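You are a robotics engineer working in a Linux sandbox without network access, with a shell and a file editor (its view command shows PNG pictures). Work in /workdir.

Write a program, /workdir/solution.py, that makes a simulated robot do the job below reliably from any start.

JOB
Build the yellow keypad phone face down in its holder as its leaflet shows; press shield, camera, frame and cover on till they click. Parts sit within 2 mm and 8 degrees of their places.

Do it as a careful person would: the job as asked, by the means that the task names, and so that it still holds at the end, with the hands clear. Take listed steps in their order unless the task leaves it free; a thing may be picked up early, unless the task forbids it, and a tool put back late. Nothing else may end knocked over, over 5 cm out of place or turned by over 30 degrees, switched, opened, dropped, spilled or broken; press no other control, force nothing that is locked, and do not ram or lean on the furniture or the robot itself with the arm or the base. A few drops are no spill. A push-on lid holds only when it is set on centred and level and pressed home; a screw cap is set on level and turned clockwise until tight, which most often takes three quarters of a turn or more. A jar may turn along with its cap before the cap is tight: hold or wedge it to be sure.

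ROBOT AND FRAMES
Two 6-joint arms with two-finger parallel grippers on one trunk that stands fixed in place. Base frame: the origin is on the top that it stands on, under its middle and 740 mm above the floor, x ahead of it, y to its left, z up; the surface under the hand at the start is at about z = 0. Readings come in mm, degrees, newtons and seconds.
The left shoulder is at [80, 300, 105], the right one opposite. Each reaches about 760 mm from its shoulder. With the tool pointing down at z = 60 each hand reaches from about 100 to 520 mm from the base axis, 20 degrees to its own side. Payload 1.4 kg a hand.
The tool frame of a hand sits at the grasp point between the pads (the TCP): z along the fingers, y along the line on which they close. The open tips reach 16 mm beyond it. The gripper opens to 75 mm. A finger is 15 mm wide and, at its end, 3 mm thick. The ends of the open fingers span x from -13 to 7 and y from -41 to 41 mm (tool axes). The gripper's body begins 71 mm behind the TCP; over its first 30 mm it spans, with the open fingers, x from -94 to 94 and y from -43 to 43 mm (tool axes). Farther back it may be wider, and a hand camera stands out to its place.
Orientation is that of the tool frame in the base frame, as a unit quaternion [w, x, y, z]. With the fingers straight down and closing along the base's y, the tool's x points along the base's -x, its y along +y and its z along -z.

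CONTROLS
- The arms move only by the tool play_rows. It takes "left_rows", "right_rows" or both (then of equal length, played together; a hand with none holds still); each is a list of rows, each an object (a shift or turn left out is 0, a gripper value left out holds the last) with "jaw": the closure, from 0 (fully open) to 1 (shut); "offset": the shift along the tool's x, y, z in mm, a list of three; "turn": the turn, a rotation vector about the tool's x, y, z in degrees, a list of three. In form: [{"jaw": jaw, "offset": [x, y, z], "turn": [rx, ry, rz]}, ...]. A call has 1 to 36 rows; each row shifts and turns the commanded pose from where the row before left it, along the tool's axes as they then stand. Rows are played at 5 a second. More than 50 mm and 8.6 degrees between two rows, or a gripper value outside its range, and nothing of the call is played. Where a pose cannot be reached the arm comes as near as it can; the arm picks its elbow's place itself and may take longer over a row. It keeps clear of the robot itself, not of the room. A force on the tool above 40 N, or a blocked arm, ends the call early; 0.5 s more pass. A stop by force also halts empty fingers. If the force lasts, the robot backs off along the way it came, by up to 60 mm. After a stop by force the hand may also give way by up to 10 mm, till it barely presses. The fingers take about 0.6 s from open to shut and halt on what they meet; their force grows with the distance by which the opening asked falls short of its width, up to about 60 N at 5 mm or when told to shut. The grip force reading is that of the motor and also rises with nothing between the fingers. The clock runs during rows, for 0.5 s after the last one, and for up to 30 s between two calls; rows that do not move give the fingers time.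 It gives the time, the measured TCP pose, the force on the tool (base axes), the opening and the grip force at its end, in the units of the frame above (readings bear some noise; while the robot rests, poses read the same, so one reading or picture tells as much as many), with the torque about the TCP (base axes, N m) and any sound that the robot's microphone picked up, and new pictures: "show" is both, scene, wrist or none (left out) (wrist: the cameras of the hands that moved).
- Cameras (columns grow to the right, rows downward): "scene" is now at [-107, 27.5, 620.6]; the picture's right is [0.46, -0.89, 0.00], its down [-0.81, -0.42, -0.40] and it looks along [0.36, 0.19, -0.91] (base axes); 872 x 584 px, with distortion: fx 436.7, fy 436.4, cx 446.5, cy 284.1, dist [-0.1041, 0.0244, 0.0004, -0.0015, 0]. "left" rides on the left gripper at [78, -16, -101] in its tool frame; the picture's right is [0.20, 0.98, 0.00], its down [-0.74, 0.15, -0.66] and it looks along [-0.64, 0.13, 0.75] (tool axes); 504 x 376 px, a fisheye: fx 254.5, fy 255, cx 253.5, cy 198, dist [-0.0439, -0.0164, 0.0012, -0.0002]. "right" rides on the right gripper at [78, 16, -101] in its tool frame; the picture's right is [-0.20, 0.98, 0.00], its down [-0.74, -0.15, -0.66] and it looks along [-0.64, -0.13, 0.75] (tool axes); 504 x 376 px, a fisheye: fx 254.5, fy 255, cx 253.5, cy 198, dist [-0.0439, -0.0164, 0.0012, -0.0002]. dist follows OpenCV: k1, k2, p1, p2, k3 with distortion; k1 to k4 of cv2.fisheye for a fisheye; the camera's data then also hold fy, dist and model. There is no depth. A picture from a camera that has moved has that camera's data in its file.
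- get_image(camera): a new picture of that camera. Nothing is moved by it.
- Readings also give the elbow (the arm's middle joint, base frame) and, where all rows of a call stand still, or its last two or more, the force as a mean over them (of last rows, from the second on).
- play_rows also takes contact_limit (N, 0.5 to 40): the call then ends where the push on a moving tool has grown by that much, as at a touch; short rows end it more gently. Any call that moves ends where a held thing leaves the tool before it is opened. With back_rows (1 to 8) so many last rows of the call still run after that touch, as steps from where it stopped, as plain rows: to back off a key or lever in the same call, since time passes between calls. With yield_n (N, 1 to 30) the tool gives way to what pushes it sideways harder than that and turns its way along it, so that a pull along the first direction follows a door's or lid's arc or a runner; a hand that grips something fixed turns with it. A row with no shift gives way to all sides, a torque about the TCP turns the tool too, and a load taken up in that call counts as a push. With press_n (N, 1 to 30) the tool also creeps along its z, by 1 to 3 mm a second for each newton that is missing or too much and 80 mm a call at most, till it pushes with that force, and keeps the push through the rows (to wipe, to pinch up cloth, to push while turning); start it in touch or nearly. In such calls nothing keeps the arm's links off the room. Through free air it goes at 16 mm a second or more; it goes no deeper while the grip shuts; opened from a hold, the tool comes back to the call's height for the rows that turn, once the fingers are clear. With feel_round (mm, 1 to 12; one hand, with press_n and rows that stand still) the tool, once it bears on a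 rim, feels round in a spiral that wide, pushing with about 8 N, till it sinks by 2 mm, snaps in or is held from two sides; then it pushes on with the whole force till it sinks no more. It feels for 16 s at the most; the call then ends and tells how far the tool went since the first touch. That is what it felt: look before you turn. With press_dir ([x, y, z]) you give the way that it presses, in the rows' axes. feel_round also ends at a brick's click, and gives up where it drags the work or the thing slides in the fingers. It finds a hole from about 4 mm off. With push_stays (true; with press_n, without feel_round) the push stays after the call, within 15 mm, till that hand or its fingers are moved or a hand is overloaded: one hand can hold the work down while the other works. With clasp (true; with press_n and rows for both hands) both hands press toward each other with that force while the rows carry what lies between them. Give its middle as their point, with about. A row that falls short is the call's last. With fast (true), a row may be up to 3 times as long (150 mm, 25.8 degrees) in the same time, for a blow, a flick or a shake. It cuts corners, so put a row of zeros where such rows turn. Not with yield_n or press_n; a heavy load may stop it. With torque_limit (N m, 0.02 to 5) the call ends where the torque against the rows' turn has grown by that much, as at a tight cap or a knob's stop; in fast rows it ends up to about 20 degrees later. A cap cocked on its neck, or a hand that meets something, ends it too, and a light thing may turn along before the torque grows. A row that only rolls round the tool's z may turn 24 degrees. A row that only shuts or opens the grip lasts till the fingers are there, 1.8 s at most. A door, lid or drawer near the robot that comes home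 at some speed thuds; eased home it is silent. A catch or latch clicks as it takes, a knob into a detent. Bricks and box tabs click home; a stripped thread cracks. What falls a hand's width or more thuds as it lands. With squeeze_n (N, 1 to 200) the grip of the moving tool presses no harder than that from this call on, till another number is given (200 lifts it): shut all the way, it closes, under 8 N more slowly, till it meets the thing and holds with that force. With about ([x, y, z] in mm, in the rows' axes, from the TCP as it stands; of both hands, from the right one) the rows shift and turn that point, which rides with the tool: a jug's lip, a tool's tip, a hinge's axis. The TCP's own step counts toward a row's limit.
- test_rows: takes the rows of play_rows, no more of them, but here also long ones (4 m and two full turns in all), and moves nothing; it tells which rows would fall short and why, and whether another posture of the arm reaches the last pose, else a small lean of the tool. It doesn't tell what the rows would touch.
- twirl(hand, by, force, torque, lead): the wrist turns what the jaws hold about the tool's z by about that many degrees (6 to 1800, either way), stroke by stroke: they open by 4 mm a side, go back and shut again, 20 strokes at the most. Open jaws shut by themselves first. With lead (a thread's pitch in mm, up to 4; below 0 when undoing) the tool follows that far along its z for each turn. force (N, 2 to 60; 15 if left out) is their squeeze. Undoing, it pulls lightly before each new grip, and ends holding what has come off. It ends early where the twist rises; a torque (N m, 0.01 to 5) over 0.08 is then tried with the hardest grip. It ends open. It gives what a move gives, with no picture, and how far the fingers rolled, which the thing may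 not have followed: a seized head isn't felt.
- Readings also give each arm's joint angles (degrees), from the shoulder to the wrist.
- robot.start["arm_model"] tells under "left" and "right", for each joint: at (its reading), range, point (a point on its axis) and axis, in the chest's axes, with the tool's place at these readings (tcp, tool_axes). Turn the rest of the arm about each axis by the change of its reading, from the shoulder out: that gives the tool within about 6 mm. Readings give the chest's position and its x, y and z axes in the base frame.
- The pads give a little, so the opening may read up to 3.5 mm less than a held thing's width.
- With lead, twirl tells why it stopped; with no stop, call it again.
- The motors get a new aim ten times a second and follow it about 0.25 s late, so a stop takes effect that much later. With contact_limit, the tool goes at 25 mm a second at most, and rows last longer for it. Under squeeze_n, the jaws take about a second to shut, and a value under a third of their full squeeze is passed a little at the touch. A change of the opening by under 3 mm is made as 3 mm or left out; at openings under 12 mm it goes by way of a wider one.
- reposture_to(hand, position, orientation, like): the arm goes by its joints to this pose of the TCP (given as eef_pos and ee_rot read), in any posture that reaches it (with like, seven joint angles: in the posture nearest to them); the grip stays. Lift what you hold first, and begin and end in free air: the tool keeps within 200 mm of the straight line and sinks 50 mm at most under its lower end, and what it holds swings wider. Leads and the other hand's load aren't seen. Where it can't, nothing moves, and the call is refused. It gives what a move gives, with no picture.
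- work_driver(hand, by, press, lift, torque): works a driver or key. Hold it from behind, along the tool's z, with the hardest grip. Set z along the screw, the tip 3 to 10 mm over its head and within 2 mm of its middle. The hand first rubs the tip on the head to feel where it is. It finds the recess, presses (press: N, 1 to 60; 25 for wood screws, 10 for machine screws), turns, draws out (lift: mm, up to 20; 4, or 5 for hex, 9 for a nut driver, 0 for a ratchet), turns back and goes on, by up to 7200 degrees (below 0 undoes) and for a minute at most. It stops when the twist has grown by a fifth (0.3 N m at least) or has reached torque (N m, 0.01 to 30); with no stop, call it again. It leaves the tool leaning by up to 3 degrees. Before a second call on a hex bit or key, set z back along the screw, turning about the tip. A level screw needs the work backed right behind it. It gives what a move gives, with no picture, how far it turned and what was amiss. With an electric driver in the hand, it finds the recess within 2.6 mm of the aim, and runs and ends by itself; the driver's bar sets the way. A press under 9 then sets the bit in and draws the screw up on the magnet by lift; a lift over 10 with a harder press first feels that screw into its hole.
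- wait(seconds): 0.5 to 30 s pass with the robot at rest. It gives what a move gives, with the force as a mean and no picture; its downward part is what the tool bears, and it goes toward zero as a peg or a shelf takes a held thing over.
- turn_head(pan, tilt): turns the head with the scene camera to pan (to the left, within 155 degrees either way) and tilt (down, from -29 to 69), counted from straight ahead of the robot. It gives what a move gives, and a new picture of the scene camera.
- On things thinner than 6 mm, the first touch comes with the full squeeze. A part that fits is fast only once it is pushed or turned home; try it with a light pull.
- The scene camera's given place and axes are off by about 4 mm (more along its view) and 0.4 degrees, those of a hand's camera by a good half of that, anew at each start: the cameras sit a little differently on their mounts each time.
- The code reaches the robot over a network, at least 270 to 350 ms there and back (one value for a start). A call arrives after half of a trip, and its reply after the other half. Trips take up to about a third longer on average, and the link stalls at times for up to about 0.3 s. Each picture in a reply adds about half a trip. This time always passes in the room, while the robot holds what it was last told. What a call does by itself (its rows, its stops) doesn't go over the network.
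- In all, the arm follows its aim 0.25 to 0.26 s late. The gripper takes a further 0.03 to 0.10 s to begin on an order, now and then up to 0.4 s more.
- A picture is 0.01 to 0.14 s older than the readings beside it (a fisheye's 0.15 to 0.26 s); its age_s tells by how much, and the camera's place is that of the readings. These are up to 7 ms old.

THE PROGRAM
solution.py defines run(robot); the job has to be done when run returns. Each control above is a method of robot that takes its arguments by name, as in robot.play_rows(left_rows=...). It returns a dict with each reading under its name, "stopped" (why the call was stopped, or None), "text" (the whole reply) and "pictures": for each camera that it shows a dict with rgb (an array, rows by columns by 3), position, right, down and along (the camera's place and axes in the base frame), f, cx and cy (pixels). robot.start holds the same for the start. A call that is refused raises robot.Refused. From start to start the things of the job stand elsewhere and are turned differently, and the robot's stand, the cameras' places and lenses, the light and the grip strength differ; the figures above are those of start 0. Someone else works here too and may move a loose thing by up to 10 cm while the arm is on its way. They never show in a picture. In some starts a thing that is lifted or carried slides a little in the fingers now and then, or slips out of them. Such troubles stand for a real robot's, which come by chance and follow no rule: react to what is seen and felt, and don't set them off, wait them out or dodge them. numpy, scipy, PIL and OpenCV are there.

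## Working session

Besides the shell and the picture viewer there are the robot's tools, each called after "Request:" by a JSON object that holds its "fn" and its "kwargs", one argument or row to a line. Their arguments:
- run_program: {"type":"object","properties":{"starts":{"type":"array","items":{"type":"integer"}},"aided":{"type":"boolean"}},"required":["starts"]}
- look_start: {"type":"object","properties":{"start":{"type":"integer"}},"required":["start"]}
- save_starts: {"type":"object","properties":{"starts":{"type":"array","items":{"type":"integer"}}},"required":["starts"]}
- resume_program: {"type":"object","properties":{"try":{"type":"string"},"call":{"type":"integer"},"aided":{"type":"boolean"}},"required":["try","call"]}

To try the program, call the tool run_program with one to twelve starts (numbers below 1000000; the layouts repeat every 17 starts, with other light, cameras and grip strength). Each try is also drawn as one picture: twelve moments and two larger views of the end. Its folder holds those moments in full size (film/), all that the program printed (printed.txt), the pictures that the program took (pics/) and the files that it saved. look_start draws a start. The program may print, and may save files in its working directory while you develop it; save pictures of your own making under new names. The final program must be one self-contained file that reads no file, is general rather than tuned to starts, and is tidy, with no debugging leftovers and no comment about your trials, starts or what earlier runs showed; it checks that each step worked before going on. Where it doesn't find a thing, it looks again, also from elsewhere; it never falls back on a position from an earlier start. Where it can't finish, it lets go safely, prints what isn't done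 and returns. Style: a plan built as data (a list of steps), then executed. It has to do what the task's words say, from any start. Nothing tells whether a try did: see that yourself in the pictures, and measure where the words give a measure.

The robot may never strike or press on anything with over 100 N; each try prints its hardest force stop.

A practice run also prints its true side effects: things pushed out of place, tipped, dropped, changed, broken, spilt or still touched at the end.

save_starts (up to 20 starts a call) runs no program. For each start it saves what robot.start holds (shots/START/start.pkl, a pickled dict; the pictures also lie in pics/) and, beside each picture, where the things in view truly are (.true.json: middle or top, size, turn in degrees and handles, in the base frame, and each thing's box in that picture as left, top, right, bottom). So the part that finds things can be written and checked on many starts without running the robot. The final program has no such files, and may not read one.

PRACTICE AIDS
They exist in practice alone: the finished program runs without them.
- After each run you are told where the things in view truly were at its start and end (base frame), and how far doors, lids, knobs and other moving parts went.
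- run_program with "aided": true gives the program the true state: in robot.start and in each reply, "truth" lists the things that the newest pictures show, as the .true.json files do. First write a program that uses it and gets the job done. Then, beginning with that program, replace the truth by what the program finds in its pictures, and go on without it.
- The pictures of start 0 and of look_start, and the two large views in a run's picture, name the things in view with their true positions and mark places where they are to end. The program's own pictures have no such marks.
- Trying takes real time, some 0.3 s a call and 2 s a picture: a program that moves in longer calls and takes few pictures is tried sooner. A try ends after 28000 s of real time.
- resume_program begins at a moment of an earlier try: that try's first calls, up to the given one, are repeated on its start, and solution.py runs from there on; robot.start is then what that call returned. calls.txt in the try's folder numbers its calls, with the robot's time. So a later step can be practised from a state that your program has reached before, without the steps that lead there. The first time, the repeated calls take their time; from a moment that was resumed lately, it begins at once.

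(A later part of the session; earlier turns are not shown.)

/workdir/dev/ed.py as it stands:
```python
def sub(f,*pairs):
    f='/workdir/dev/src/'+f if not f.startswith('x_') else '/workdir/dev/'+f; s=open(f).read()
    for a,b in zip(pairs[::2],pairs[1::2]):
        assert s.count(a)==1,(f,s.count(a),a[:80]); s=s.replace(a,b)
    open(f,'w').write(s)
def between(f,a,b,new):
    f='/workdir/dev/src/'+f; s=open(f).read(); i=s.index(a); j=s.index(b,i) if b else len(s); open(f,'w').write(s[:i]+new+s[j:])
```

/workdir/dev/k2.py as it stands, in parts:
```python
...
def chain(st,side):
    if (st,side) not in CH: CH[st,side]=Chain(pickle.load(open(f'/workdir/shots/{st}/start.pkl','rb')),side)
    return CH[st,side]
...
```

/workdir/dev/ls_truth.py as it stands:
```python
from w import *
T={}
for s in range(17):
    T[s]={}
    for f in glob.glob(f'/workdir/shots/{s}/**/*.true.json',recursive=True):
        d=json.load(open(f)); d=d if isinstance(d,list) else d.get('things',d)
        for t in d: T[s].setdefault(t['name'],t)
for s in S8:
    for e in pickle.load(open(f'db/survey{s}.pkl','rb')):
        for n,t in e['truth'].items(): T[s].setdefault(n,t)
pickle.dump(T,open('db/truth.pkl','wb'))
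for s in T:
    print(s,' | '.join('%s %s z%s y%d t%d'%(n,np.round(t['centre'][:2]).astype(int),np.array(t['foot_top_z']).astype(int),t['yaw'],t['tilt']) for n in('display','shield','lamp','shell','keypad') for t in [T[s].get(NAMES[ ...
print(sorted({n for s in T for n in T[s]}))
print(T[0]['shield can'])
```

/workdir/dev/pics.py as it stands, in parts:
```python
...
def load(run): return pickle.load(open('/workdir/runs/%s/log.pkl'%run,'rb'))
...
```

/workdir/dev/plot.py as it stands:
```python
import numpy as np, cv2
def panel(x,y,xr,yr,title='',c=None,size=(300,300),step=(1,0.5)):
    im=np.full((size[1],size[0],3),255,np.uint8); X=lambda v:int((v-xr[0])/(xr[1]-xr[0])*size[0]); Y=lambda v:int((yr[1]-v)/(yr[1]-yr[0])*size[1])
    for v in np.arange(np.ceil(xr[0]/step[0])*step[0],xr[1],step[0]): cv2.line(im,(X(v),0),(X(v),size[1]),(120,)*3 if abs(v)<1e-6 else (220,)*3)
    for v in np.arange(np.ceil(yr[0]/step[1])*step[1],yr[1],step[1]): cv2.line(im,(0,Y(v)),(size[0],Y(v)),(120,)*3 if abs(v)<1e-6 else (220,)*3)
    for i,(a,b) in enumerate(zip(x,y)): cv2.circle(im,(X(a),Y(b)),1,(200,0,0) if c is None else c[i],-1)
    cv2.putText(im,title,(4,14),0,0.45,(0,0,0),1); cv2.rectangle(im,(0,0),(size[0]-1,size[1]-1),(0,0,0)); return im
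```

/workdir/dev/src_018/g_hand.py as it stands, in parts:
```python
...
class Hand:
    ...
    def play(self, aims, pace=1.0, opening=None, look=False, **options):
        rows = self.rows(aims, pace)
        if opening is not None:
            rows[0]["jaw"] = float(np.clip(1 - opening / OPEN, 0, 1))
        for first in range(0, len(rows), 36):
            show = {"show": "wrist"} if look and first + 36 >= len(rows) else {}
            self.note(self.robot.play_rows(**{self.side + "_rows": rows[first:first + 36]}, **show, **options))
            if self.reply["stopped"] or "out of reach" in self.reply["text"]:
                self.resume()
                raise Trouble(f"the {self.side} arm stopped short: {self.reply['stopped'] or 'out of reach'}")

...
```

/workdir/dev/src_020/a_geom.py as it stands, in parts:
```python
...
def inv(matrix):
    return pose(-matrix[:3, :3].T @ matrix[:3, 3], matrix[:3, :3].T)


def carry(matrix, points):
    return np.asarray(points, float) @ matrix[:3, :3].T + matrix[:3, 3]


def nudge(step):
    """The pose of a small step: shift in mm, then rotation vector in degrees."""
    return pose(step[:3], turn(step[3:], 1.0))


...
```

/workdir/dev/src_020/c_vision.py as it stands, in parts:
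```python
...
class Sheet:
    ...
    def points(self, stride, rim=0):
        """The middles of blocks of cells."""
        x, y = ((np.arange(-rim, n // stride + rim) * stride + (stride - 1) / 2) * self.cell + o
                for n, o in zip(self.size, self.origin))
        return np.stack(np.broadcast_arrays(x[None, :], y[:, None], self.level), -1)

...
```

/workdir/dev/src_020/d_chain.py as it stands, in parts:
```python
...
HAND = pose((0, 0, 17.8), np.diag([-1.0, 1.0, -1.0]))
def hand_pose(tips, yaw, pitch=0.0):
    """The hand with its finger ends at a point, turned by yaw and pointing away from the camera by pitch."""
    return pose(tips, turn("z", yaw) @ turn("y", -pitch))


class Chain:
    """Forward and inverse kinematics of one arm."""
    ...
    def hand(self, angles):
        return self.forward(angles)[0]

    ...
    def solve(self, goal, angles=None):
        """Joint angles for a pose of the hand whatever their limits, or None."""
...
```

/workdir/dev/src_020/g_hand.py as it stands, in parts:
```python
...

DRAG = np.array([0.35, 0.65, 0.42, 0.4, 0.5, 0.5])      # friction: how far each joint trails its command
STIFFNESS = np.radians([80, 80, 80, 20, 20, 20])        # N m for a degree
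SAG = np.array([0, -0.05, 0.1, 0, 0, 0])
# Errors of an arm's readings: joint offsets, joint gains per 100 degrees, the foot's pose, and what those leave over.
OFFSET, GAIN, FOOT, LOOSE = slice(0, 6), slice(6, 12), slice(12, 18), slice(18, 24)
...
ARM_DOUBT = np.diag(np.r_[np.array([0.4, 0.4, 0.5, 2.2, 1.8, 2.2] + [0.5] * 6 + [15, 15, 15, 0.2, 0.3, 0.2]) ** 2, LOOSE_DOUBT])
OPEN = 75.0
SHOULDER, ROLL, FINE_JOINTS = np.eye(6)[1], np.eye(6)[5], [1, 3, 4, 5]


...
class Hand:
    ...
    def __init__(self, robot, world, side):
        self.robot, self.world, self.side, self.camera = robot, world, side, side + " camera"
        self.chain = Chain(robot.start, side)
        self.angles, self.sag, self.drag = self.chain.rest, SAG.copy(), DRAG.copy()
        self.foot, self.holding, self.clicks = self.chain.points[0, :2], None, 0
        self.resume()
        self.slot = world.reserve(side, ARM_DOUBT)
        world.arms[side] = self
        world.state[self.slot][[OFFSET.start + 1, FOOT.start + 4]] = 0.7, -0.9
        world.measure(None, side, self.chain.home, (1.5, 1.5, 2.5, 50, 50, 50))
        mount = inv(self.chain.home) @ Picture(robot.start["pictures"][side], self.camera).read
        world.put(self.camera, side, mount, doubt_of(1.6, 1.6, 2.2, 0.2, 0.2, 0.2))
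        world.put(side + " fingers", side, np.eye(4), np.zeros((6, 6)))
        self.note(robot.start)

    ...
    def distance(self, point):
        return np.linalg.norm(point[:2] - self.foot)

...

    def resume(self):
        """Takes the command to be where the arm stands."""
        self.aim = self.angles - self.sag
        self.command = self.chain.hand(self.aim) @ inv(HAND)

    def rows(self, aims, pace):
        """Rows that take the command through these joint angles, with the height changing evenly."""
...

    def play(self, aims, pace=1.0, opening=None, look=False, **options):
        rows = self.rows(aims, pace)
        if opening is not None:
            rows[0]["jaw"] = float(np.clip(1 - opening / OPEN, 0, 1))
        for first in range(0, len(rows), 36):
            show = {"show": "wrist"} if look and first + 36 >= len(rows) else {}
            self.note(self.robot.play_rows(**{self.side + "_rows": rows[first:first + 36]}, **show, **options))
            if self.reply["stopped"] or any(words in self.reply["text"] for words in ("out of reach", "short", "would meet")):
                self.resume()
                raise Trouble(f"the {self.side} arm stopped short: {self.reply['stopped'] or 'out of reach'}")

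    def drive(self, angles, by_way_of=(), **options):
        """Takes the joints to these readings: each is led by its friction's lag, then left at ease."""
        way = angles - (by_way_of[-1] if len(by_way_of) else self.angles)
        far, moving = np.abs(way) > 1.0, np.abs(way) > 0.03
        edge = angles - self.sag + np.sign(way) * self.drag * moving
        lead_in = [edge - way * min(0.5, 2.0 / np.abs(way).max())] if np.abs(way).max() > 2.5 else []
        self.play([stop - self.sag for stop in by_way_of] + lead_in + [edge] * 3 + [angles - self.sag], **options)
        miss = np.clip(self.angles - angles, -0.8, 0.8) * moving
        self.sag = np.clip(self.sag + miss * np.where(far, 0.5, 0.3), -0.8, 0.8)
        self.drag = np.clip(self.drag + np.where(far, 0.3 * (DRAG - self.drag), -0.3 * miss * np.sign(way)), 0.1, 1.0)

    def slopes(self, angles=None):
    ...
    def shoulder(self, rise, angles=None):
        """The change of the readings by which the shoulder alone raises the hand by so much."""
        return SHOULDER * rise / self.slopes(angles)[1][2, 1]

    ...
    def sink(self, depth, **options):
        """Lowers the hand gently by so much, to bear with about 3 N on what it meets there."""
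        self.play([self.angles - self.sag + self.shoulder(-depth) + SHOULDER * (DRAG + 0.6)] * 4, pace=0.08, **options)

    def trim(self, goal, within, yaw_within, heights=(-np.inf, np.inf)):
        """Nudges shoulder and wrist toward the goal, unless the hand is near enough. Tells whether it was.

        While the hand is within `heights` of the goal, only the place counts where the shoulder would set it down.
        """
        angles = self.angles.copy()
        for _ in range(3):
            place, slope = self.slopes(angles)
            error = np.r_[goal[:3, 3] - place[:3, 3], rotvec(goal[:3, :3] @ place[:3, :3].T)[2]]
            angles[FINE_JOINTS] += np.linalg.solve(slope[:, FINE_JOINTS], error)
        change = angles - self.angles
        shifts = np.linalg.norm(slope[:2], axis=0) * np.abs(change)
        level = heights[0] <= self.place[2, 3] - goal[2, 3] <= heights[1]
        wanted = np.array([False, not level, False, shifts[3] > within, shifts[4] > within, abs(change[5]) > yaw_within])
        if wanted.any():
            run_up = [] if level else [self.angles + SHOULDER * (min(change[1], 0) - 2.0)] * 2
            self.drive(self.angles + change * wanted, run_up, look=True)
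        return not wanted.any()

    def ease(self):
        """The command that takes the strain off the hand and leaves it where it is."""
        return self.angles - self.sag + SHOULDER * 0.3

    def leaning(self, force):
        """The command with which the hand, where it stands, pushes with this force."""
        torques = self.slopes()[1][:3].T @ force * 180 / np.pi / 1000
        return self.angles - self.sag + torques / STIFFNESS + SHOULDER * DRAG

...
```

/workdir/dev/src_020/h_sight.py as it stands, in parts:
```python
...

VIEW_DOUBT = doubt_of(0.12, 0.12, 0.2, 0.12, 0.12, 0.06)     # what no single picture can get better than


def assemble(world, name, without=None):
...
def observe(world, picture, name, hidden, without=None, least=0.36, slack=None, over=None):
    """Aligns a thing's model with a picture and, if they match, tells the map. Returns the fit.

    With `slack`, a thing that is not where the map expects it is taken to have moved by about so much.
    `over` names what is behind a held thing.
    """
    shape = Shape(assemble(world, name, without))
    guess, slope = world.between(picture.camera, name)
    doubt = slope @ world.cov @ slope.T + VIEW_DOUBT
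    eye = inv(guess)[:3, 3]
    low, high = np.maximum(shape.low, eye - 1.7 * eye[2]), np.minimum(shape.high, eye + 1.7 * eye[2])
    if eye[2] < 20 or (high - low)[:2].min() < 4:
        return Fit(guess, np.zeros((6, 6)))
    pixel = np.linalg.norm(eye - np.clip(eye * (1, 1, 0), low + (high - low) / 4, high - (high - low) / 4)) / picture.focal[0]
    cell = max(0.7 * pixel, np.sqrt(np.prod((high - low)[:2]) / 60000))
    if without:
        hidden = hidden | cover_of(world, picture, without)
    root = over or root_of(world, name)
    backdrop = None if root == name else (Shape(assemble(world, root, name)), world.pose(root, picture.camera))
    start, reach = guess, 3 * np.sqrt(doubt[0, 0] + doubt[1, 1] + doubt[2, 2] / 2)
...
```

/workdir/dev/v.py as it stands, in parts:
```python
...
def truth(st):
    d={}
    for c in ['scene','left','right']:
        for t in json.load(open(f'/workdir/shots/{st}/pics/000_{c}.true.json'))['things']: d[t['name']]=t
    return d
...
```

```bash
cd /workdir/dev; python ls_truth.py; ls -t *.py | head -12; cat pics.py | head -30; cat rp.py
```

```text
0 display [162 165] z[0 4] y-85 t0 | shield [425 242] z[0 4] y-6 t0 | lamp [457 -27] z[ 6 10] y88 t0 | shell [295 276] z[13 22] y-74 t0 | keypad [273  41] z[13 18] y-87 t0
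1 display [455 -30] z[ 0 12] y-140 t12 | shield [230  27] z[0 4] y141 t0 | lamp [ 347 -212] z[ 6 10] y-12 t0 | shell [387  94] z[13 22] y-84 t0 | keypad [ 184 -143] z[13 18] y-94 t0
2 display [500 -19] z[ 0 20] y174 t23 | shield [118  17] z[0 4] y-123 t0 | lamp [512 253] z[0 4] y-177 t0 | shell [331 293] z[13 22] y-77 t0 | keypad [275  70] z[13 18] y-90 t0
3 display [182 -55] z[0 4] y-36 t0 | shield [ 211 -121] z[0 4] y-55 t0 | lamp [ 205 -221] z[0 4] y-97 t0 | shell [370 -18] z[13 22] y-88 t0 | keypad [ 277 -243] z[13 18] y-91 t0
4 display [ 135 -206] z[ 0 10] y100 t6 | shield [ 483 -122] z[0 4] y33 t0 | lamp [485 -22] z[0 4] y-89 t0 | shell [368  91] z[13 22] y-92 t0 | keypad [ 202 -132] z[13 18] y-87 t0
5 display [ 125 -135] z[0 4] y-56 t0 | shield [ 252 -270] z[ 6 10] y86 t0 | lamp [ 189 -299] z[0 4] y-135 t0 | shell [218  36] z[13 22] y-100 t0 | keypad [ 264 -170] z[13 18] y-90 t0
6 display [ 122 -184] z[0 4] y-43 t0 | shield [ 483 -332] z[ 6 10] y-36 t0 | lamp [408   9] z[ 6 10] y17 t0 | shell [416 -39] z[13 22] y-92 t0 | keypad [ 283 -230] z[13 18] y-91 t0
7 display [180 -50] z[0 4] y91 t0 | shield [496  28] z[0 4] y4 t0 | lamp [446   8] z[0 4] y-40 t0 | shell [302 115] z[13 22] y-70 t0 | keypad [ 275 -130] z[13 18] y-90 t0
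8 display [ 374 -263] z[ 6 23] y117 t12 | shield [ 471 -354] z[ 4 19] y1 t30 | lamp [ 489 -120] z[0 4] y-32 t0 | shell [259 -18] z[13 22] y-79 t0 | keypad [ 290 -231] z[13 18] y-98 t0
9 display [224  34] z[0 4] y-152 t0 | shield [486 -42] z[0 4] y74 t0 | lamp [445 -80] z[0 4] y87 t0 | shell [411  99] z[13 22] y-86 t0 | keypad [ 174 -121] z[13 18] y-93 t0
10 display [156 266] z[0 4] y23 t0 | shield [122  89] z[0 4] y2 t0 | lamp [228 -54] z[ 6 10] y-1 t0 | shell [324 299] z[13 22] y-100 t0 | keypad [265  42] z[13 18] y-88 t0
11 display [480 -18] z[0 4] y47 t0 | shield [241 109] z[0 4] y115 t0 | lamp [186 -78] z[0 4] y144 t0 | shell [386 108] z[13 22] y-84 t0 | keypad [ 277 -144] z[13 18] y-82 t0
12 display [ 414 -402] z[0 4] y174 t0 | shield [445 -92] z[0 4] y-63 t0 | lamp [ 169 -113] z[0 4] y22 t0 | shell [248  -8] z[13 22] y-87 t0 | keypad [ 275 -230] z[13 18] y-90 t0
13 display [466 289] z[0 4] y165 t0 | shield [ 406 -118] z[0 4] y31 t0 | lamp [290  19] z[ 6 10] y-111 t0 | shell [295 268] z[13 22] y-86 t0 | keypad [204  52] z[13 18] y-86 t0
14 display [407  33] z[0 4] y-98 t0 | shield [ 416 -377] z[0 4] y-29 t0 | lamp [ 439 -347] z[0 8] y151 t90 | shell [214  11] z[13 22] y-101 t0 | keypad [ 277 -222] z[13 18] y-95 t0
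15 display [ 164 -205] z[0 4] y-173 t0 | shield [388 -77] z[0 4] y13 t0 | shell [256 -31] z[13 22] y-93 t0 | keypad [ 288 -230] z[13 18] y-91 t0
16 display [ 390 -301] z[0 4] y111 t0 | shield [226  48] z[0 4] y112 t0 | lamp [288  29] z[0 4] y-23 t0 | shell [367  93] z[13 22] y-94 t0 | keypad [ 275 -130] z[13 18] y-90 t0
['adapter ring', 'battery cover', 'blue earpiece', 'circuit board', 'clamp nut', 'collar', 'dimmer knob', 'display module', 'front shell', 'green battery', 'housing rack', 'inner frame', 'keypad phone leaflet', 'lamp bracket', 'microscope camera', 'ringer speaker', 'rubber keypad', 'screen bracket', 'shield can', 'sim card', 'sim tray packet', 'small parts rack', 'solder paste', 'spacer tube', 'square camera', 'torch lamp', 'vibration motor', 'zoom lens']
{'name': 'shield can', 'centre': [425.0, 242.0, 2.0], 'size': [26.0, 18.0, 4.0], 'yaw': -6.0, 'tilt': 0, 'foot_top_z': [0.0, 4.0], 'box': [468, 126, 484, 141]}
ins2.py
wa.py
ins1.py
ins0.py
look.py
fr.py
x_fr.py
d5.py
d4.py
plot.py
d3.py
d2.py
import sys
from w import *
def load(run): return pickle.load(open('/workdir/runs/%s/log.pkl'%run,'rb'))
def sheet(run,calls,cols=3,crop=(110,60,400,330),scale=1.5):
    LOG,_=load(run); ims=[]
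    for i in calls:
        for c,p in LOG[i][2]['pictures'].items():
            im=unslim(p)['rgb']
            if c!='scene' and crop: im=im[crop[1]:crop[3],crop[0]:crop[2]]
            im=cv2.resize(im,None,fx=scale,fy=scale,interpolation=cv2.INTER_CUBIC); cv2.putText(im,'%d %s'%(i,c),(5,18),0,0.6,(255,0,0),2); ims.append(im)
    save(tile(ims,cols))
def obs(run,name):
    LOG,OBS=load(run); out=[]
    for o in OBS:
        if o['name']==name and o['camera']!='scene' and o['camera'].split()[0] in LOG[o['i']][2]['pictures']:
            p=Picture(unslim(LOG[o['i']][2]['pictures'][o['camera'].split()[0]]),o['camera'])
            o['p']=p; o['hid']=np.unpackbits(o['hidden'])[:p.hidden.size].reshape(p.hidden.shape); o['run']=run; out.append(o)
    return out
# replay of the run-008 survey pictures into a map
import os; os.environ['OMP_NUM_THREADS']=os.environ['OPENBLAS_NUM_THREADS']='1'
from w import *
cv2.setNumThreads(1)
def say(*a): pass
import w; w.say=say
def build(s):
    L,st,T=pickle.load(open(f'/workdir/runs/008_start{s}/log.pkl','rb')); B=Bench(Fake(unslim_reply(st))); W=B.world
    for h in B.hands: observe_fingers(W,h)
    sc=[Picture(unslim(l['o']['pictures']['scene']),'scene') for l in L if l['tag']=='scene']; p=sc[0]
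    W.put('scene',None,p.read,doubt_of(4,4,5,.4,.4,.4))
    for name in('holder','housing rack','small rack'): W.put(name,None,flat(340,0,0,-90),doubt_of(10,10,.2,.05,.05,4))
    for n,part in PARTS.items():
        if n not in('display','shield','lamp'): W.put(n,part.rack,flat(*part.slot,RACK_TOP),doubt_of(.4,.4,.1,.2,.2,.7))
    for name in('holder','housing rack','small rack'):
        r=search(p,Shape(assemble(W,name)),W.pose(name,'scene'),420,np.arange(-24,25,4) if name!='holder' else [-4,0,4],3.0,count=2)
        t=W.pose('scene')@r[0][1]; W.put(name,None,flat(*t[:2,3],0,yaw_of(t)),doubt_of(10,10,.2,.05,.05,3)); observe(W,p,name,p.hidden,least=0.35)
    out=[]
    for l in L:
        if 'pictures' not in l['o'] or not l['o']['pictures']: continue
        if l['tag']=='scene':
            p=Picture(unslim(l['o']['pictures']['scene']),'scene'); W.put('scene',None,p.read,doubt_of(4,4,5,.4,.4,.4)); hid=p.hidden; p.fingers=0*hid
        else:
            h=B.hands[l['side']=='right']; h.note(unslim_reply(l['o'])); p=h.picture(); hid=grow(p.fingers,2).astype(np.uint8)
        if l['tag'] not in('scene','survey','display module','shield can','torch lamp'): continue
        for r in('holder','housing rack','small rack'): observe(W,p,r,hid)
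        tr={t['name']:t for t in l['o'].get('truth') or []}
        import copy
        out.append(dict(tag=l['tag'],pic=l['o']['pictures'][l['side']],camera=p.camera,fingers=np.packbits(p.fingers),hidden=np.packbits(p.hidden),cam=W.pose(p.camera),snap=(dict(W.parents),dict(W.places)),truth=tr,hand=None if l['tag']=='scene' else h.place))
    pickle.dump(out,open(f'db/survey{s}.pkl','wb'))
if __name__=='__main__':
    for s in S8: t=time.time(); build(s); print(s,time.time()-t,flush=True)
```

```bash
cd /workdir/dev; cat > stops.py <<'E'
import pickle,glob,collections,re
C=collections.Counter()
for f in sorted(glob.glob('/workdir/runs/02*/log.pkl')+glob.glob('/workdir/runs/019*/log.pkl')):
    try: L=pickle.load(open(f,'rb'))[0]
    except Exception as e: print(f,e); continue
    for n,k,o in L[1:]:
        t=[l for l in o['text'].split('\n') if not l.startswith(('left_','right_','time','chest','head'))]
        t=re.sub(r'[-\d.]+','#',' | '.join(t))
        C[(n,re.sub(r'[-\d.]+','#',str(o.get('stopped'))),t[:330])]+=1
for k,v in C.most_common(): print(v,k)
E
python stops.py
```

```text
3037 ('play_rows', 'None', "right joints allow a turn about the tool's z of: [#, #]")
1108 ('play_rows', 'None', "left joints allow a turn about the tool's z of: [#, #]")
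17 ('turn_head', 'None', '')
17 ('test_rows', 'None', 'every row is in reach')
5 ('play_rows', 'None', "right joints allow a turn about the tool's z of: [#, #] | heard: snap")
3 ('play_rows', 'stopped in row # (right hand): the held thing left the tool; the commanded pose is now the measured one', "right joints allow a turn about the tool's z of: [#, #] | stopped in row # (right hand): the held thing left the tool; the commanded pose is now the measured one")
2 ('play_rows', 'None', "left joints allow a turn about the tool's z of: [#, #] | heard: snap")
2 ('play_rows', 'stopped in row # (left hand): the held thing left the tool; the commanded pose is now the measured one', "left joints allow a turn about the tool's z of: [#, #] | stopped in row # (left hand): the held thing left the tool; the commanded pose is now the measured one")
1 ('play_rows', 'None', "right joints allow a turn about the tool's z of: [#, #] | heard: thud")
1 ('play_rows', 'None', "right hand out of reach, approached as far as the arm can: row # (row #: joint # at its end (# is at the shoulder); short by # mm and # degrees) | right joints allow a turn about the tool's z of: [#, #]")
1 ('play_rows', 'None', "left hand out of reach, approached as far as the arm can: row # (row #: the arm would meet the other arm; short by # mm and # degrees) | left joints allow a turn about the tool's z of: [#, #]")
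```

```bash
cd /workdir/dev; cat fr.py | head -60; cat d5.py | head -50; python - <<'E'
import pickle
s=pickle.load(open('/workdir/shots/0/start.pkl','rb'))
import numpy as np
for k,v in s['arm_model']['right'].items(): print(k,v)
E
```

```text
import pickle,numpy as np,glob,sys
np.set_printoptions(linewidth=200,suppress=True,precision=2)
for f in sorted(glob.glob('../runs/%s_*/fr.pkl'%sys.argv[1])):
  R=pickle.load(open(f,'rb'))
  for p in dict.fromkeys(r[0] for r in R):
    for mode in(True,False):
        E=[r for r in R if r[0]==p and r[1]==mode]; A=np.array([r[2] for r in E]); Q=np.array([r[3] for r in E])
        out=[]
        for j in range(6):
            best=None
            for b in np.arange(-1,1,0.02):
                for d in np.arange(0,1.6,0.02):
                    pred=np.clip(Q[:-1,j],A[1:,j]+b-d,A[1:,j]+b+d); e=np.sqrt(np.mean((pred-Q[1:,j])**2))
                    if best is None or e<best[0]: best=(e,b,d)
            out.append('e%.2f b%5.2f d%.2f'%best)
        print(f[8:18],p,int(mode),' | '.join(out),' t %.1f wall %.1f'%(np.mean([r[5] for r in E]),np.mean([r[6] for r in E])))
from pics import *
from plot import *
D=pickle.load(open('db/drives.pkl','rb')); ims=[]
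for run,side in(('020_start1','right'),('020_start0','left')):
    LOG,_=load(run); ch=Chain(LOG[0][2],side)
    A=[d for d in D if d['run']==run and d['side']==side]
    for d in A:
        o=LOG[d['i']][2]; H,ax,pt=ch.forward(d['new']); tcp=(H@inv(HAND))[:3,3]
        F=np.array(o[side+'_contact_force']); M=np.array(o[side+'_wrist_torque'])
        tau=np.cross(ax,tcp-pt)@F/1000+ax@M; d['e']=-tau/STIFFNESS; d['r']=d['aims'][-1]-d['new']
    E=[d for d in A if d['n']<=5]
    e=np.array([d['e'] for d in E]); r=np.array([d['r'] for d in E])
    for j in range(6): ims.append(panel(r[:,j],e[:,j],(-1.5,1.5),(-1.5,1.5),f'{run[4:]} j{j} mine/torque',step=(.5,.5)))
    print((e-r).mean(0),(e-r).std(0)); print(np.corrcoef((e-r).T).round(2))
    if side=='right':
        for d in A:
            if 236<=d['i']<=262: print(d['i'],d['n'],'%.1f'%d['dt'],'mine',d['r'],'torque',d['e'],'diff',d['e']-d['r'],'moved',d['new']-d['was'])
save(tile(ims,6))
at [0.48, 26.02, 0.0, 72.98, 82.89, 89.63, -0.33]
range [[-148.0, 173.0], [-88.0, 118.0], [0.0, 0.0], [2.0, 175.0], [-88.0, 88.0], [2.0, 178.0], [-118.0, 118.0]]
point [[60.0, -300.0, -40.9], [80.0, -299.8, 0.0], [80.0, -299.8, 0.0], [195.8, -298.8, 237.3], [447.2, -296.7, 258.2], [484.2, -296.4, 182.9], [443.6, -296.5, 148.9]]
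axis [[0.0, 0.0, 1.0], [-0.0084, 1.0, 0.0], [0.0, 0.0, 0.0], [-0.0084, 1.0, 0.0], [-0.0084, 1.0, 0.0], [-0.9994, -0.0084, 0.033], [-0.033, 0.0062, -0.9994]]
slides [False, False, False, False, False, False, False]
tcp [395.3, -296.4, 19.5]
tool_axes [[-0.9994, -0.0141, 0.0329], [-0.0139, 0.9999, 0.0067], [-0.033, 0.0062, -0.9994]]
```

```bash
cd /workdir/dev; cat > t.py <<'E'
from w import *
for s in (0,3,8):
  st=pickle.load(open(f'/workdir/shots/{s}/start.pkl','rb'))
  for side in('left','right'):
    c=Chain(st,side); print(carry(inv(c.home),c.points[3]),c.points[0],c.points[1],c.rest)
for x in (300,350,400,450,500):
  for yaw in (0,90):
    for p in(0,10,20):
        g=hand_pose((x,-300,29),yaw,p); a=c.solve(g)
        print(x,yaw,p,None if a is None else a.round(),np.linalg.norm(carry(g,(44,0,256))-c.points[1]).round(),np.linalg.norm(carry(g,(0,0,258))-c.points[1]).round())
E
python t.py; cat w.py; grep -n "0.19\|0\.09" *.py | head
```

```text
[ 44.01  -0.64 258.11] [ 60.  299.9  64.1] [ 80.  299.7 105. ] [ 0.53 25.25 77.18 78.21 89.5   0.63]
[ 44.01   0.57 258.08] [  60.  -300.1   64.1] [  80.  -299.9  105. ] [ 0.48 26.02 72.98 82.89 89.63 -0.33]
[ 44.02  -0.7  258.15] [ 60.  300.2  64. ] [ 80.  300.  104.9] [ 0.47 25.32 76.52 79.32 89.48  0.68]
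[ 43.97   0.43 258.06] [  60.  -299.8   64. ] [  80.  -299.6  104.9] [ 0.46 26.38 73.61 81.76 89.63  0.61]
[ 44.02  -0.59 258.13] [ 60.1 300.2  64.3] [ 80.1 300.  105.2] [ 0.55 25.48 73.48 81.7  89.59  0.67]
[ 43.95   0.56 258.16] [  60.1 -299.8   64.3] [  80.1 -299.6  105.2] [ 0.41 26.36 71.69 83.13 89.59  0.65]
300 0 0 [ -0.   5. 117.  58.  90.  -0.] 319.0 285.0
300 0 10 [ -0.  -5. 126.  48.  90.  -0.] 286.0 250.0
300 0 20 [ -0. -15. 136.  39.  90.  -0.] 250.0 212.0
300 90 0 [ 10.  -3. 126.  57.  90. -80.] 287.0 285.0
300 90 10 [  3.  -5. 126.  58.  80. -87.] 286.0 286.0
300 90 20 [ -5.  -4. 125.  60.  70. -96.] 288.0 290.0
350 0 0 [ -0.  16. 104.  60.  90.  -0.] 362.0 325.0
350 0 10 [ -0.   6. 115.  48.  90.  -0.] 325.0 287.0
350 0 20 [ -0.  -3. 126.  37.  90.  -0.] 287.0 246.0
350 90 0 [  9.   7. 115.  58.  90. -81.] 327.0 325.0
350 90 10 [  2.   6. 115.  58.  80. -88.] 326.0 326.0
350 90 20 [ -4.   7. 114.  60.  70. -95.] 327.0 329.0
400 0 0 [-0. 26. 90. 64. 90. -0.] 406.0 368.0
400 0 10 [ -0.  17. 103.  51.  90.  -0.] 368.0 328.0
400 0 20 [ -0.   7. 115.  38.  90.  -0.] 327.0 285.0
400 90 0 [  7.  18. 102.  60.  90. -83.] 370.0 368.0
400 90 10 [  2.  17. 102.  61.  80. -88.] 369.0 369.0
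400 90 20 [ -4.  17. 102.  62.  70. -94.] 370.0 371.0
450 0 0 [-0. 38. 72. 70. 90. -0.] 451.0 412.0
450 0 10 [-0. 27. 88. 55. 90. -0.] 412.0 371.0
450 0 20 [ -0.  18. 102.  40.  90.  -0.] 370.0 327.0
450 90 0 [  6.  28.  87.  65.  90. -84.] 414.0 412.0
450 90 10 [  2.  27.  87.  65.  80. -88.] 413.0 413.0
450 90 20 [ -3.  28.  86.  67.  70. -93.] 414.0 415.0
500 0 0 [-0. 54. 44. 82. 90. -0.] 498.0 458.0
500 0 10 [-0. 39. 69. 62. 90. -0.] 457.0 415.0
500 0 20 [-0. 28. 87. 45. 90. -0.] 415.0 371.0
500 90 0 [  6.  40.  68.  72.  90. -84.] 459.0 458.0
500 90 10 [  1.  40.  68.  72.  80. -89.] 458.0 458.0
500 90 20 [ -3.  40.  67.  74.  70. -93.] 459.0 460.0
# loads the final-style sources for offline work
import glob, pickle, time, json, os
for f in sorted(glob.glob('/workdir/dev/src/*.py')): exec(compile(open(f).read(),f,'exec'))
from cam import tile, save
np.set_printoptions(linewidth=200,suppress=True,precision=2)
def unslim(p): return dict(p,rgb=cv2.imdecode(np.frombuffer(p['rgb'],np.uint8),1)) if isinstance(p['rgb'],bytes) else p
def unslim_reply(o): return dict(o,pictures={c:unslim(p) for c,p in (o.get('pictures') or {}).items()})
def tpose(t): return flat(*t['centre'][:2],t['foot_top_z'][0],t['yaw'])
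S8=[0,1,2,3,4,5,6,8,10,12,13,14]
NAMES={'shell':'front shell','keypad':'rubber keypad','display':'display module','earpiece':'blue earpiece','board':'circuit board','lamp':'torch lamp','motor':'vibration motor','speaker':'ringer speaker','sim':'sim card','battery':'green battery','shield':'shield can','camera':'square camera','frame':'inner frame','cover':'battery cover'}
def show(p,shape,T,cell=0.5,window=None,hidden=None):
    lo,hi=window or (shape.low-8,shape.high+8)
    sh=Sheet(np.array(lo),np.array(hi),shape.level,cell); im,val=sh.sample(p,T,hidden); c,cv=sh.paint(shape,inv(T)[:3,3])
    return np.hstack([(im*(0.4+0.8*val[...,None]))[::-1],dress(c,cv,im,val,0.45/cell)[::-1]*1.2])
class Fake:
    def __init__(s,start): s.start=start
m0.py:5:frame=box(0,45,56,44,0,9,DGR,7)+box(0,-53,56,28,0,9,DGR,7)+box(26,0,4,100,0,5,DGR)+box(-26,0,4,100,0,5,DGR)+box(0,30,56,30,0,5,DGR)+box(0,-40,56,16,0,5,DGR)+disc(-18,56,7,9,9,(230,220,190))+disc(-2,56,8,9,9,BLK)
m0.py:6:cover=box(0,0,56,134,0,7,YEL,7)+disc(-18,56,6,7,7,(230,220,190))+disc(-2,56,7,7,7,BLK)
m3.py:3:WH=(200,200,195); GREY=(150,152,150); RED=(190,45,35); BLUE=(35,75,170); PUR=(100,40,130)
norm.py:2:MAIN={'shell':(203,160,41),'board':(55,108,66),'frame':(72,74,72),'cover':(203,160,41),'keypad':(211,208,198),'display':(159,157,152),'shield':(162,162,158),'battery':(60,128,76),'sim':(200,196,180),'earpiece':(70,94,148),'camera':(44,41,36),'motor':(150,60,46),'lamp':(179,175,155),'speaker':(177,145,68),'holder':(184,186,186),'housing rack':(172,153,120),'small rack':(172,153,120)}
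pm.py:23: grey=(66,68,72),greyside=(40,42,45),deck=(55,56,60),lens=(20,20,20),torch=(230,220,190),grille=(40,40,42),ygrille=(90,65,15),contact=(150,110,40),
```

```bash
cd /workdir/dev; cat x_fr.py; ls ../runs | tail -12; python fr.py 025 2>&1 | grep " 0 " | cut -c1-170
```

```text
def experiment(robot):
    B=Bench(robot); h=B.hands[1]; B.park(B.hands[0]); R=[]; rng=np.random.default_rng(int(abs(robot.start['right_eef_pos'][0])*10))
    for p,pitch in(((379,-12,55),3),((300,-150,60),0),((450,-27,60),25)):
        c=h.stance(hand_pose(p,h.bearing(np.array(p)),pitch)); h.drive(c)
        for mode,count in(({'contact_limit':40},34),({},14)):
            for n in range(count):
                aim=c+rng.normal(0,1,6)*(0.6,1.3,0.6,1,1,1.5)
                if n%3==2: aim=h.aim+rng.normal(0,0.3,6)
                t=h.reply['time']; t0=time.time()
                try: h.play([aim]*3,**mode)
                except Trouble as e: say(e)
                R.append((p[0],bool(mode),aim,h.angles.copy(),h.reply['right_contact_force'],h.reply['time']-t,time.time()-t0,h.reply['text']))
    pickle.dump(R,open('fr.pkl','wb'))
020_start0
020_start1
020_start14
020_start2
020_start8
021_start1
022_start1
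023_start1
024_start1
024_start3
025_start1
025_start3
025_start1 379 0 e0.12 b 0.04 d0.22 | e0.26 b-0.04 d0.94 | e0.36 b 0.24 d0.28 | e0.25 b 0.06 d0.16 | e0.06 b 0.02 d0.42 | e0.09 b 0.06 d0.34  t 1.4 wall 1.4
025_start1 300 0 e0.13 b-0.12 d0.28 | e0.10 b-0.04 d0.74 | e0.09 b 0.20 d0.54 | e0.12 b 0.08 d0.34 | e0.08 b-0.10 d0.18 | e0.08 b-0.08 d0.44  t 1.5 wall 1.2
025_start1 450 0 e0.07 b 0.00 d0.22 | e0.10 b 0.20 d1.20 | e0.11 b 0.22 d0.42 | e0.15 b 0.04 d0.36 | e0.12 b-0.06 d0.42 | e0.14 b 0.02 d0.42  t 1.5 wall 1.4
025_start3 379 0 e0.10 b-0.02 d0.20 | e0.09 b 0.18 d1.14 | e0.21 b 0.16 d0.34 | e0.14 b 0.06 d0.36 | e0.11 b-0.08 d0.32 | e0.12 b 0.06 d0.36  t 1.5 wall 1.3
025_start3 300 0 e0.10 b 0.02 d0.16 | e0.09 b 0.08 d0.64 | e0.11 b 0.02 d0.46 | e0.09 b 0.18 d0.42 | e0.09 b 0.10 d0.30 | e0.14 b 0.08 d0.32  t 1.5 wall 1.2
025_start3 450 0 e0.08 b 0.04 d0.16 | e0.06 b-0.52 d1.58 | e0.14 b 0.20 d0.52 | e0.21 b 0.04 d0.56 | e0.12 b-0.04 d0.30 | e0.09 b 0.06 d0.32  t 1.5 wall 1.7
```

```bash
cd /workdir/dev; cat ins2.py | head -5; cat wa.py | head -4; python - <<'E'
from ed import *
sub('h_sight.py','''    doubt = slope @ world.cov @ slope.T + VIEW_DOUBT
    eye = inv(guess)[:3, 3]
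''','''    eye = inv(guess)[:3, 3]
    doubt = slope @ world.cov @ slope.T + VIEW_DOUBT + np.pad(np.outer(eye, eye), (0, 3)) * RANGE_DOUBT ** 2
''','''     # what no single picture can get better than
''','''     # what no single picture can get better than
RANGE_DOUBT = 0.004                                          # and the same for its distance, as a share
''')
E
rm -rf /tmp/src_a; cp -r src /tmp/src_a; head -12 ins2.log | cut -c1-150;  (python ins2.py > ins3.log 2>&1 &)
```

```text
import os; os.environ['OMP_NUM_THREADS']=os.environ['OPENBLAS_NUM_THREADS']='1'
from wa import *
import multiprocessing as mp,sys
cv2.setNumThreads(1)
def say(*a): pass
# loads the final-style sources for offline work
import glob, pickle, time, json, os
for f in sorted(glob.glob('/tmp/src_a/*.py')): exec(compile(open(f).read(),f,'exec'))
from cam import tile, save
shell 14 mean [ 0.04 -0.2   0.14 -0.19 -0.15 -0.06] sd [0.21 0.31 0.28 0.15 0.2  0.14] max z 0.83 max xy 0.73 [0.86 0.76]
earpiece 13 mean [-0.03 -0.23  0.34  0.48  0.22  0.14] sd [0.18 0.29 0.13 3.57 0.83 0.56] max z 0.62 max xy 0.67 [0.94 0.83]
     BAD 017_start7 65 [ 0.24 -0.73  0.93 -4.57  2.28 -6.25] [0.85 0.69] [[24.0, 30.0], -98.0, 18]
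     BAD 020_start8 108 [0.02 1.01 1.26 5.64 0.27 1.45] [0.95 0.84] [[24.0, 30.0], -89.0, 17]
     BAD 020_start8 120 [ 0.04  0.99  1.24  5.44 -0.85  1.09] [0.95 0.84] [[24.0, 30.0], -89.0, 17]
keypad 13 mean [ 0.04 -0.09 -0.1  -0.04 -0.31 -0.04] sd [0.18 0.16 0.11 0.28 0.39 0.15] max z 0.09 max xy 0.34 [0.96 0.93]
     BAD 020_start1 99 [-0.52  0.09  0.81 -0.09  1.3  -0.15] [0.96 0.94] [[22.0, 29.0], -90.0, 2]
display 13 mean [ 0.12 -0.11  0.01  0.11 -0.13  0.05] sd [0.14 0.24 0.35 0.24 0.24 0.19] max z 0.35 max xy 0.50 [0.91 0.77]
board 8 mean [-0.06  0.29 -0.03 -0.51 -0.24  0.1 ] sd [0.16 0.39 0.33 0.34 0.31 0.19] max z 0.55 max xy 0.95 [0.88 0.65]
     BAD 017_start7 138 [ 0.11  0.27  0.73  0.29 -0.27 -0.06] [0.89 0.67] [[28.0, 33.0], -90.0, 1]
camera 14 mean [ 0.03 -0.26 -0.04 -1.09 -1.47 -0.03] sd [0.21 0.36 0.71 5.   2.33 2.06] max z 1.16 max xy 0.76 [0.88 0.54]
shield 11 mean [-0.08 -0.1  -0.25 -0.23  0.13  0.09] sd [0.24 0.27 0.58 0.57 0.72 0.5 ] max z 0.54 max xy 0.52 [0.95 0.88]
```

```bash
cd /workdir/dev; python - <<'E'
from ed import *
sub('g_hand.py',
'''DRAG = np.array([0.35, 0.65, 0.42, 0.4, 0.5, 0.5])      # friction: how far each joint trails its command
STIFFNESS = np.radians([80, 80, 80, 20, 20, 20])        # N m for a degree
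SAG = np.array([0, -0.05, 0.1, 0, 0, 0])
''','''DRAG = np.array([0.37, 0.09, 0.48, 0.42, 0.48, 0.46])   # friction: how far each joint trails its command
REACH_DRAG = 0.0021                                     # and the shoulder farther, for each mm that the hand reaches out
SAG = np.array([0, 0.08, 0.13, 0, 0, 0])                # how far each joint hangs under its command
STIFFNESS = np.radians([80, 80, 80, 20, 20, 20])        # N m for a degree
''',
'''        self.angles, self.sag, self.drag = self.chain.rest, SAG.copy(), DRAG.copy()
''','''        self.angles, self.extra_drag = self.chain.rest, np.zeros(6)
''',
'''        self.resume()
        self.slot =''','''        self.anchor(self.angles - SAG)
        self.slot =''',
'''    def resume(self):
        """Takes the command to be where the arm stands."""
        self.aim = self.angles - self.sag
        self.command = self.chain.hand(self.aim) @ inv(HAND)
''','''    def anchor(self, aim):
        """Takes the robot's command to stand at these joint angles."""
        self.aim, self.command = aim, self.chain.hand(aim) @ inv(HAND)

    def drag(self, angles):
        return DRAG + SHOULDER * REACH_DRAG * self.distance(carry(self.chain.hand(angles), (0, 0, 130))) + self.extra_drag

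    def stretch(self, place):
        """What it costs that the arm is nearly straight with the hand in this pose: it then moves less finely."""
        wrist = carry(place, WRIST)
        return (max(0.0, np.hypot(self.distance(wrist) - 20, wrist[2] - self.chain.points[1, 2]) - 428) / 11) ** 2
''',
'''            if self.reply["stopped"] or any(words in self.reply["text"] for words in ("out of reach", "short", "would meet")):
                self.resume()
                raise''','''            if self.reply["stopped"] or "out of reach" in self.reply["text"]:
                self.take_up(rows[first + 36:])
                raise''',
'''    def play(self, aims,''','''    def take_up(self, unplayed):
        """Works out where the command stands after a call that fell short."""
        if self.reply["stopped"]:
            return self.anchor(self.angles)
        for row in reversed(unplayed):
            self.command = self.command @ inv(nudge(np.r_[row["offset"], row["turn"]]))
        aim = self.chain.solve(self.command @ HAND, self.angles)
        self.aim = self.angles if aim is None else aim

    def play(self, aims,''',
'''        edge = angles - self.sag + np.sign(way) * self.drag * moving
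''','''        edge = angles - SAG + np.sign(way) * self.drag(angles) * moving
''',
'''        self.play([stop - self.sag for stop in by_way_of] + lead_in + [edge] * 3 + [angles - self.sag], **options)
        miss = np.clip(self.angles - angles, -0.8, 0.8) * moving
        self.sag = np.clip(self.sag + miss * np.where(far, 0.5, 0.3), -0.8, 0.8)
        self.drag = np.clip(self.drag + np.where(far, 0.3 * (DRAG - self.drag), -0.3 * miss * np.sign(way)), 0.1, 1.0)
''','''        self.play([stop - SAG for stop in by_way_of] + lead_in + [edge] * 3 + [angles - SAG], **options)
        miss = (self.angles - angles) * (np.abs(way) > 2.5 if len(by_way_of) else moving)
        near_miss = np.clip(miss, -0.5, 0.5)
        self.anchor(self.aim + np.where(far, 0.5 * np.clip(miss, -3, 3), 0.4 * near_miss))
        self.extra_drag = np.where(far, 0.7 * self.extra_drag, np.clip(self.extra_drag - 0.25 * near_miss * np.sign(way), -0.15, 0.2))
''',
'''        self.play([self.angles - self.sag + self.shoulder(-depth) + SHOULDER * (DRAG + 0.6)] * 4, pace=0.08, **options)
''','''        self.play([self.angles - SAG + self.shoulder(-depth) + SHOULDER * (self.drag(self.angles) + 0.5)] * 4, pace=0.16, **options)
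''',
'''            run_up = [] if level else [self.angles + SHOULDER * (min(change[1], 0) - 2.0)] * 2
            self.drive(self.angles + change * wanted, run_up, look=True)
''','''            self.drive(self.angles + change * wanted, look=True)
''',
'return self.angles - self.sag + SHOULDER * 0.3','return self.angles - SAG + SHOULDER * 0.3',
'return self.angles - self.sag + torques / STIFFNESS + SHOULDER * DRAG','return self.angles - SAG + torques / STIFFNESS + SHOULDER * self.drag(self.angles)',
'OPEN = 75.0\n','OPEN = 75.0\nWRIST = (44, 0, 258)        # in the hand\'s frame\n',
)
E
grep -n "sag\|resume" src/*.py; cat ins3.log | cut -c1-150
```

```text
(no output)
```

```bash
cd /workdir/dev; cat > t.py <<'E'
import pickle
T=pickle.load(open('db/truth.pkl','rb'))
for s in range(17):
    o=[]
    for n in ['small parts rack','housing rack','adapter ring','clamp nut','collar','dimmer knob','lamp bracket','microscope camera','screen bracket','sim tray packet','solder paste','spacer tube','zoom lens','keypad phone leaflet']:
        t=T[s].get(n)
        if t: o.append('%s %d,%d h%d'%(n[:7],*t['centre'][:2],t['foot_top_z'][1])+(' %dx%d'%tuple(t['size'][:2]) if s==0 else ''))
    print(s,'|'.join(o))
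E
python t.py; cat ins3.log | cut -c1-150
```

```text
0 small p 365,11 h13 136x270|adapter 240,-98 h23 36x36|clamp n 315,-105 h23 36x36|collar 240,-242 h12 36x34|dimmer  365,-242 h17 22x22|lamp br 297,-323 h20 66x148|screen  425,-264 h18 171x32|spacer  305,-242 h45 30x29|zoom le 330,-172 h95 44x44
1 small p 271,-184 h13|housing 374,222 h13|adapter 240,-298 h23|clamp n 315,-305 h23|microsc 245,-370 h42|zoom le 330,-372 h95|keypad  608,95 h265
2 small p 365,35 h13|clamp n 315,-105 h23|collar 240,-242 h12|dimmer  365,-242 h17|lamp br 297,-323 h20|screen  425,-264 h18|spacer  305,-242 h45|zoom le 330,-172 h95|keypad  634,200 h265
3 small p 367,-279 h13|housing 366,111 h13|adapter 240,-398 h23|clamp n 315,-405 h23|sim tra 305,375 h28
4 small p 293,-163 h13|housing 373,220 h13|adapter 240,-298 h23|clamp n 315,-305 h23|microsc 245,-370 h42|zoom le 330,-372 h95|keypad  634,0 h265
5 small p 354,-206 h13|housing 239,163 h13|adapter 240,-348 h23|clamp n 315,-355 h23|microsc 245,-420 h42|zoom le 330,-422 h95
6 small p 372,-266 h13|housing 419,90 h13|adapter 240,-398 h23|clamp n 315,-405 h23|sim tra 305,375 h28|keypad  624,-92 h265
7 clamp n 315,-305 h23|zoom le 330,-372 h95
8 small p 374,-278 h13|housing 234,108 h13|adapter 240,-398 h23|clamp n 315,-405 h23|sim tra 305,375 h28|solder  535,-465 h40|keypad  634,-100 h265
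9 housing 402,228 h13|zoom le 330,-372 h95
10 small p 356,10 h13|adapter 240,-98 h23|clamp n 315,-105 h23|collar 240,-242 h12|dimmer  365,-242 h17|lamp br 297,-323 h20|microsc 245,-170 h42|screen  425,-264 h18|zoom le 330,-172 h95
11 housing 373,237 h13|zoom le 330,-372 h95
12 small p 365,-265 h13|housing 242,120 h13|adapter 240,-398 h23|clamp n 315,-405 h23|sim tra 305,375 h28|zoom le 330,-472 h95|keypad  628,-11 h265
13 small p 297,23 h13|clamp n 315,-105 h23|collar 240,-242 h12|dimmer  365,-242 h17|screen  425,-264 h18|zoom le 330,-172 h95
14 small p 364,-265 h13|housing 238,138 h13|adapter 240,-398 h23|clamp n 315,-405 h23|sim tra 305,375 h28|zoom le 330,-472 h95
15 small p 378,-267 h13|clamp n 315,-405 h23|sim tra 305,375 h28
16 housing 377,221 h13|zoom le 330,-372 h95
```

View /workdir/start0/pics/000_scene.png

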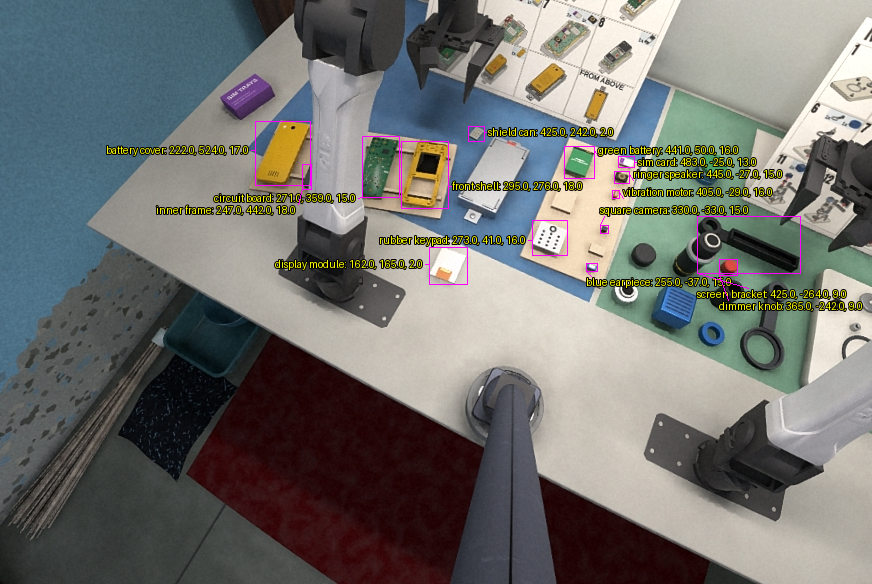

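```bash
cd /workdir/dev; sleep 100; grep -v BAD ins3.log | cut -c1-150; echo; grep -v BAD ins2.log | cut -c1-150; grep BAD ins3.log | cut -c1-150; grep -n dump ins2.py
```

```text
shell 14 mean [ 0.04 -0.2   0.14 -0.19 -0.15 -0.06] sd [0.21 0.31 0.28 0.15 0.2  0.14] max z 0.83 max xy 0.73 [0.86 0.76]
earpiece 13 mean [-0.03 -0.23  0.34  0.48  0.22  0.14] sd [0.18 0.29 0.13 3.57 0.83 0.56] max z 0.62 max xy 0.67 [0.94 0.83]
keypad 13 mean [ 0.04 -0.09 -0.1  -0.04 -0.31 -0.04] sd [0.18 0.16 0.11 0.28 0.39 0.15] max z 0.09 max xy 0.34 [0.96 0.93]
display 13 mean [ 0.12 -0.11  0.01  0.11 -0.13  0.05] sd [0.14 0.24 0.35 0.24 0.24 0.19] max z 0.35 max xy 0.50 [0.91 0.77]
board 8 mean [-0.06  0.29 -0.03 -0.51 -0.24  0.1 ] sd [0.16 0.39 0.33 0.34 0.31 0.19] max z 0.55 max xy 0.95 [0.88 0.65]
camera 14 mean [ 0.03 -0.26 -0.04 -1.09 -1.47 -0.03] sd [0.21 0.36 0.71 5.   2.33 2.06] max z 1.16 max xy 0.76 [0.88 0.54]
shield 11 mean [-0.08 -0.1  -0.25 -0.23  0.13  0.09] sd [0.24 0.27 0.58 0.57 0.72 0.5 ] max z 0.54 max xy 0.52 [0.95 0.88]
motor 25 mean [0.13 0.07 0.41 0.34 0.39 0.11] sd [0.29 0.29 0.14 0.51 1.3  0.45] max z 0.72 max xy 0.57 [0.95 0.85]
lamp 17 mean [ 0.09 -0.02  0.64  0.33 -0.53 -0.15] sd [0.22 0.38 0.13 1.18 1.54 0.75] max z 0.86 max xy 0.60 [0.96 0.79]
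sim 4 mean [ 0.21 -0.03  0.08  1.41  0.62  0.27] sd [0.08 0.11 0.14 1.14 0.72 0.7 ] max z 0.25 max xy 0.32 [0.94 0.75]
speaker 2 mean [ 0.    0.03  0.13 -0.5   0.22  1.53] sd [0.07 0.34 0.12 0.32 0.72 0.01] max z 0.25 max xy 0.37 [0.95 0.79]
frame 8 mean [-0.18  0.38 -0.44 -0.07 -0.08 -0.18] sd [0.35 0.35 0.51 0.27 0.43 0.19] max z 0.81 max xy 0.97 [0.89 0.55]
battery 4 mean [ 0.02  0.05  0.02 -0.52 -0.52  0.03] sd [0.16 0.12 0.15 0.07 0.46 0.18] max z 0.22 max xy 0.29 [0.89 0.64]
cover 8 mean [-0.23  0.1  -0.4  -0.11 -0.07 -0.34] sd [0.53 0.49 0.91 0.29 0.46 0.39] max z 1.22 max xy 1.47 [0.91 0.79]
33:    pickle.dump(R,open('db/insres.pkl','wb'))
```

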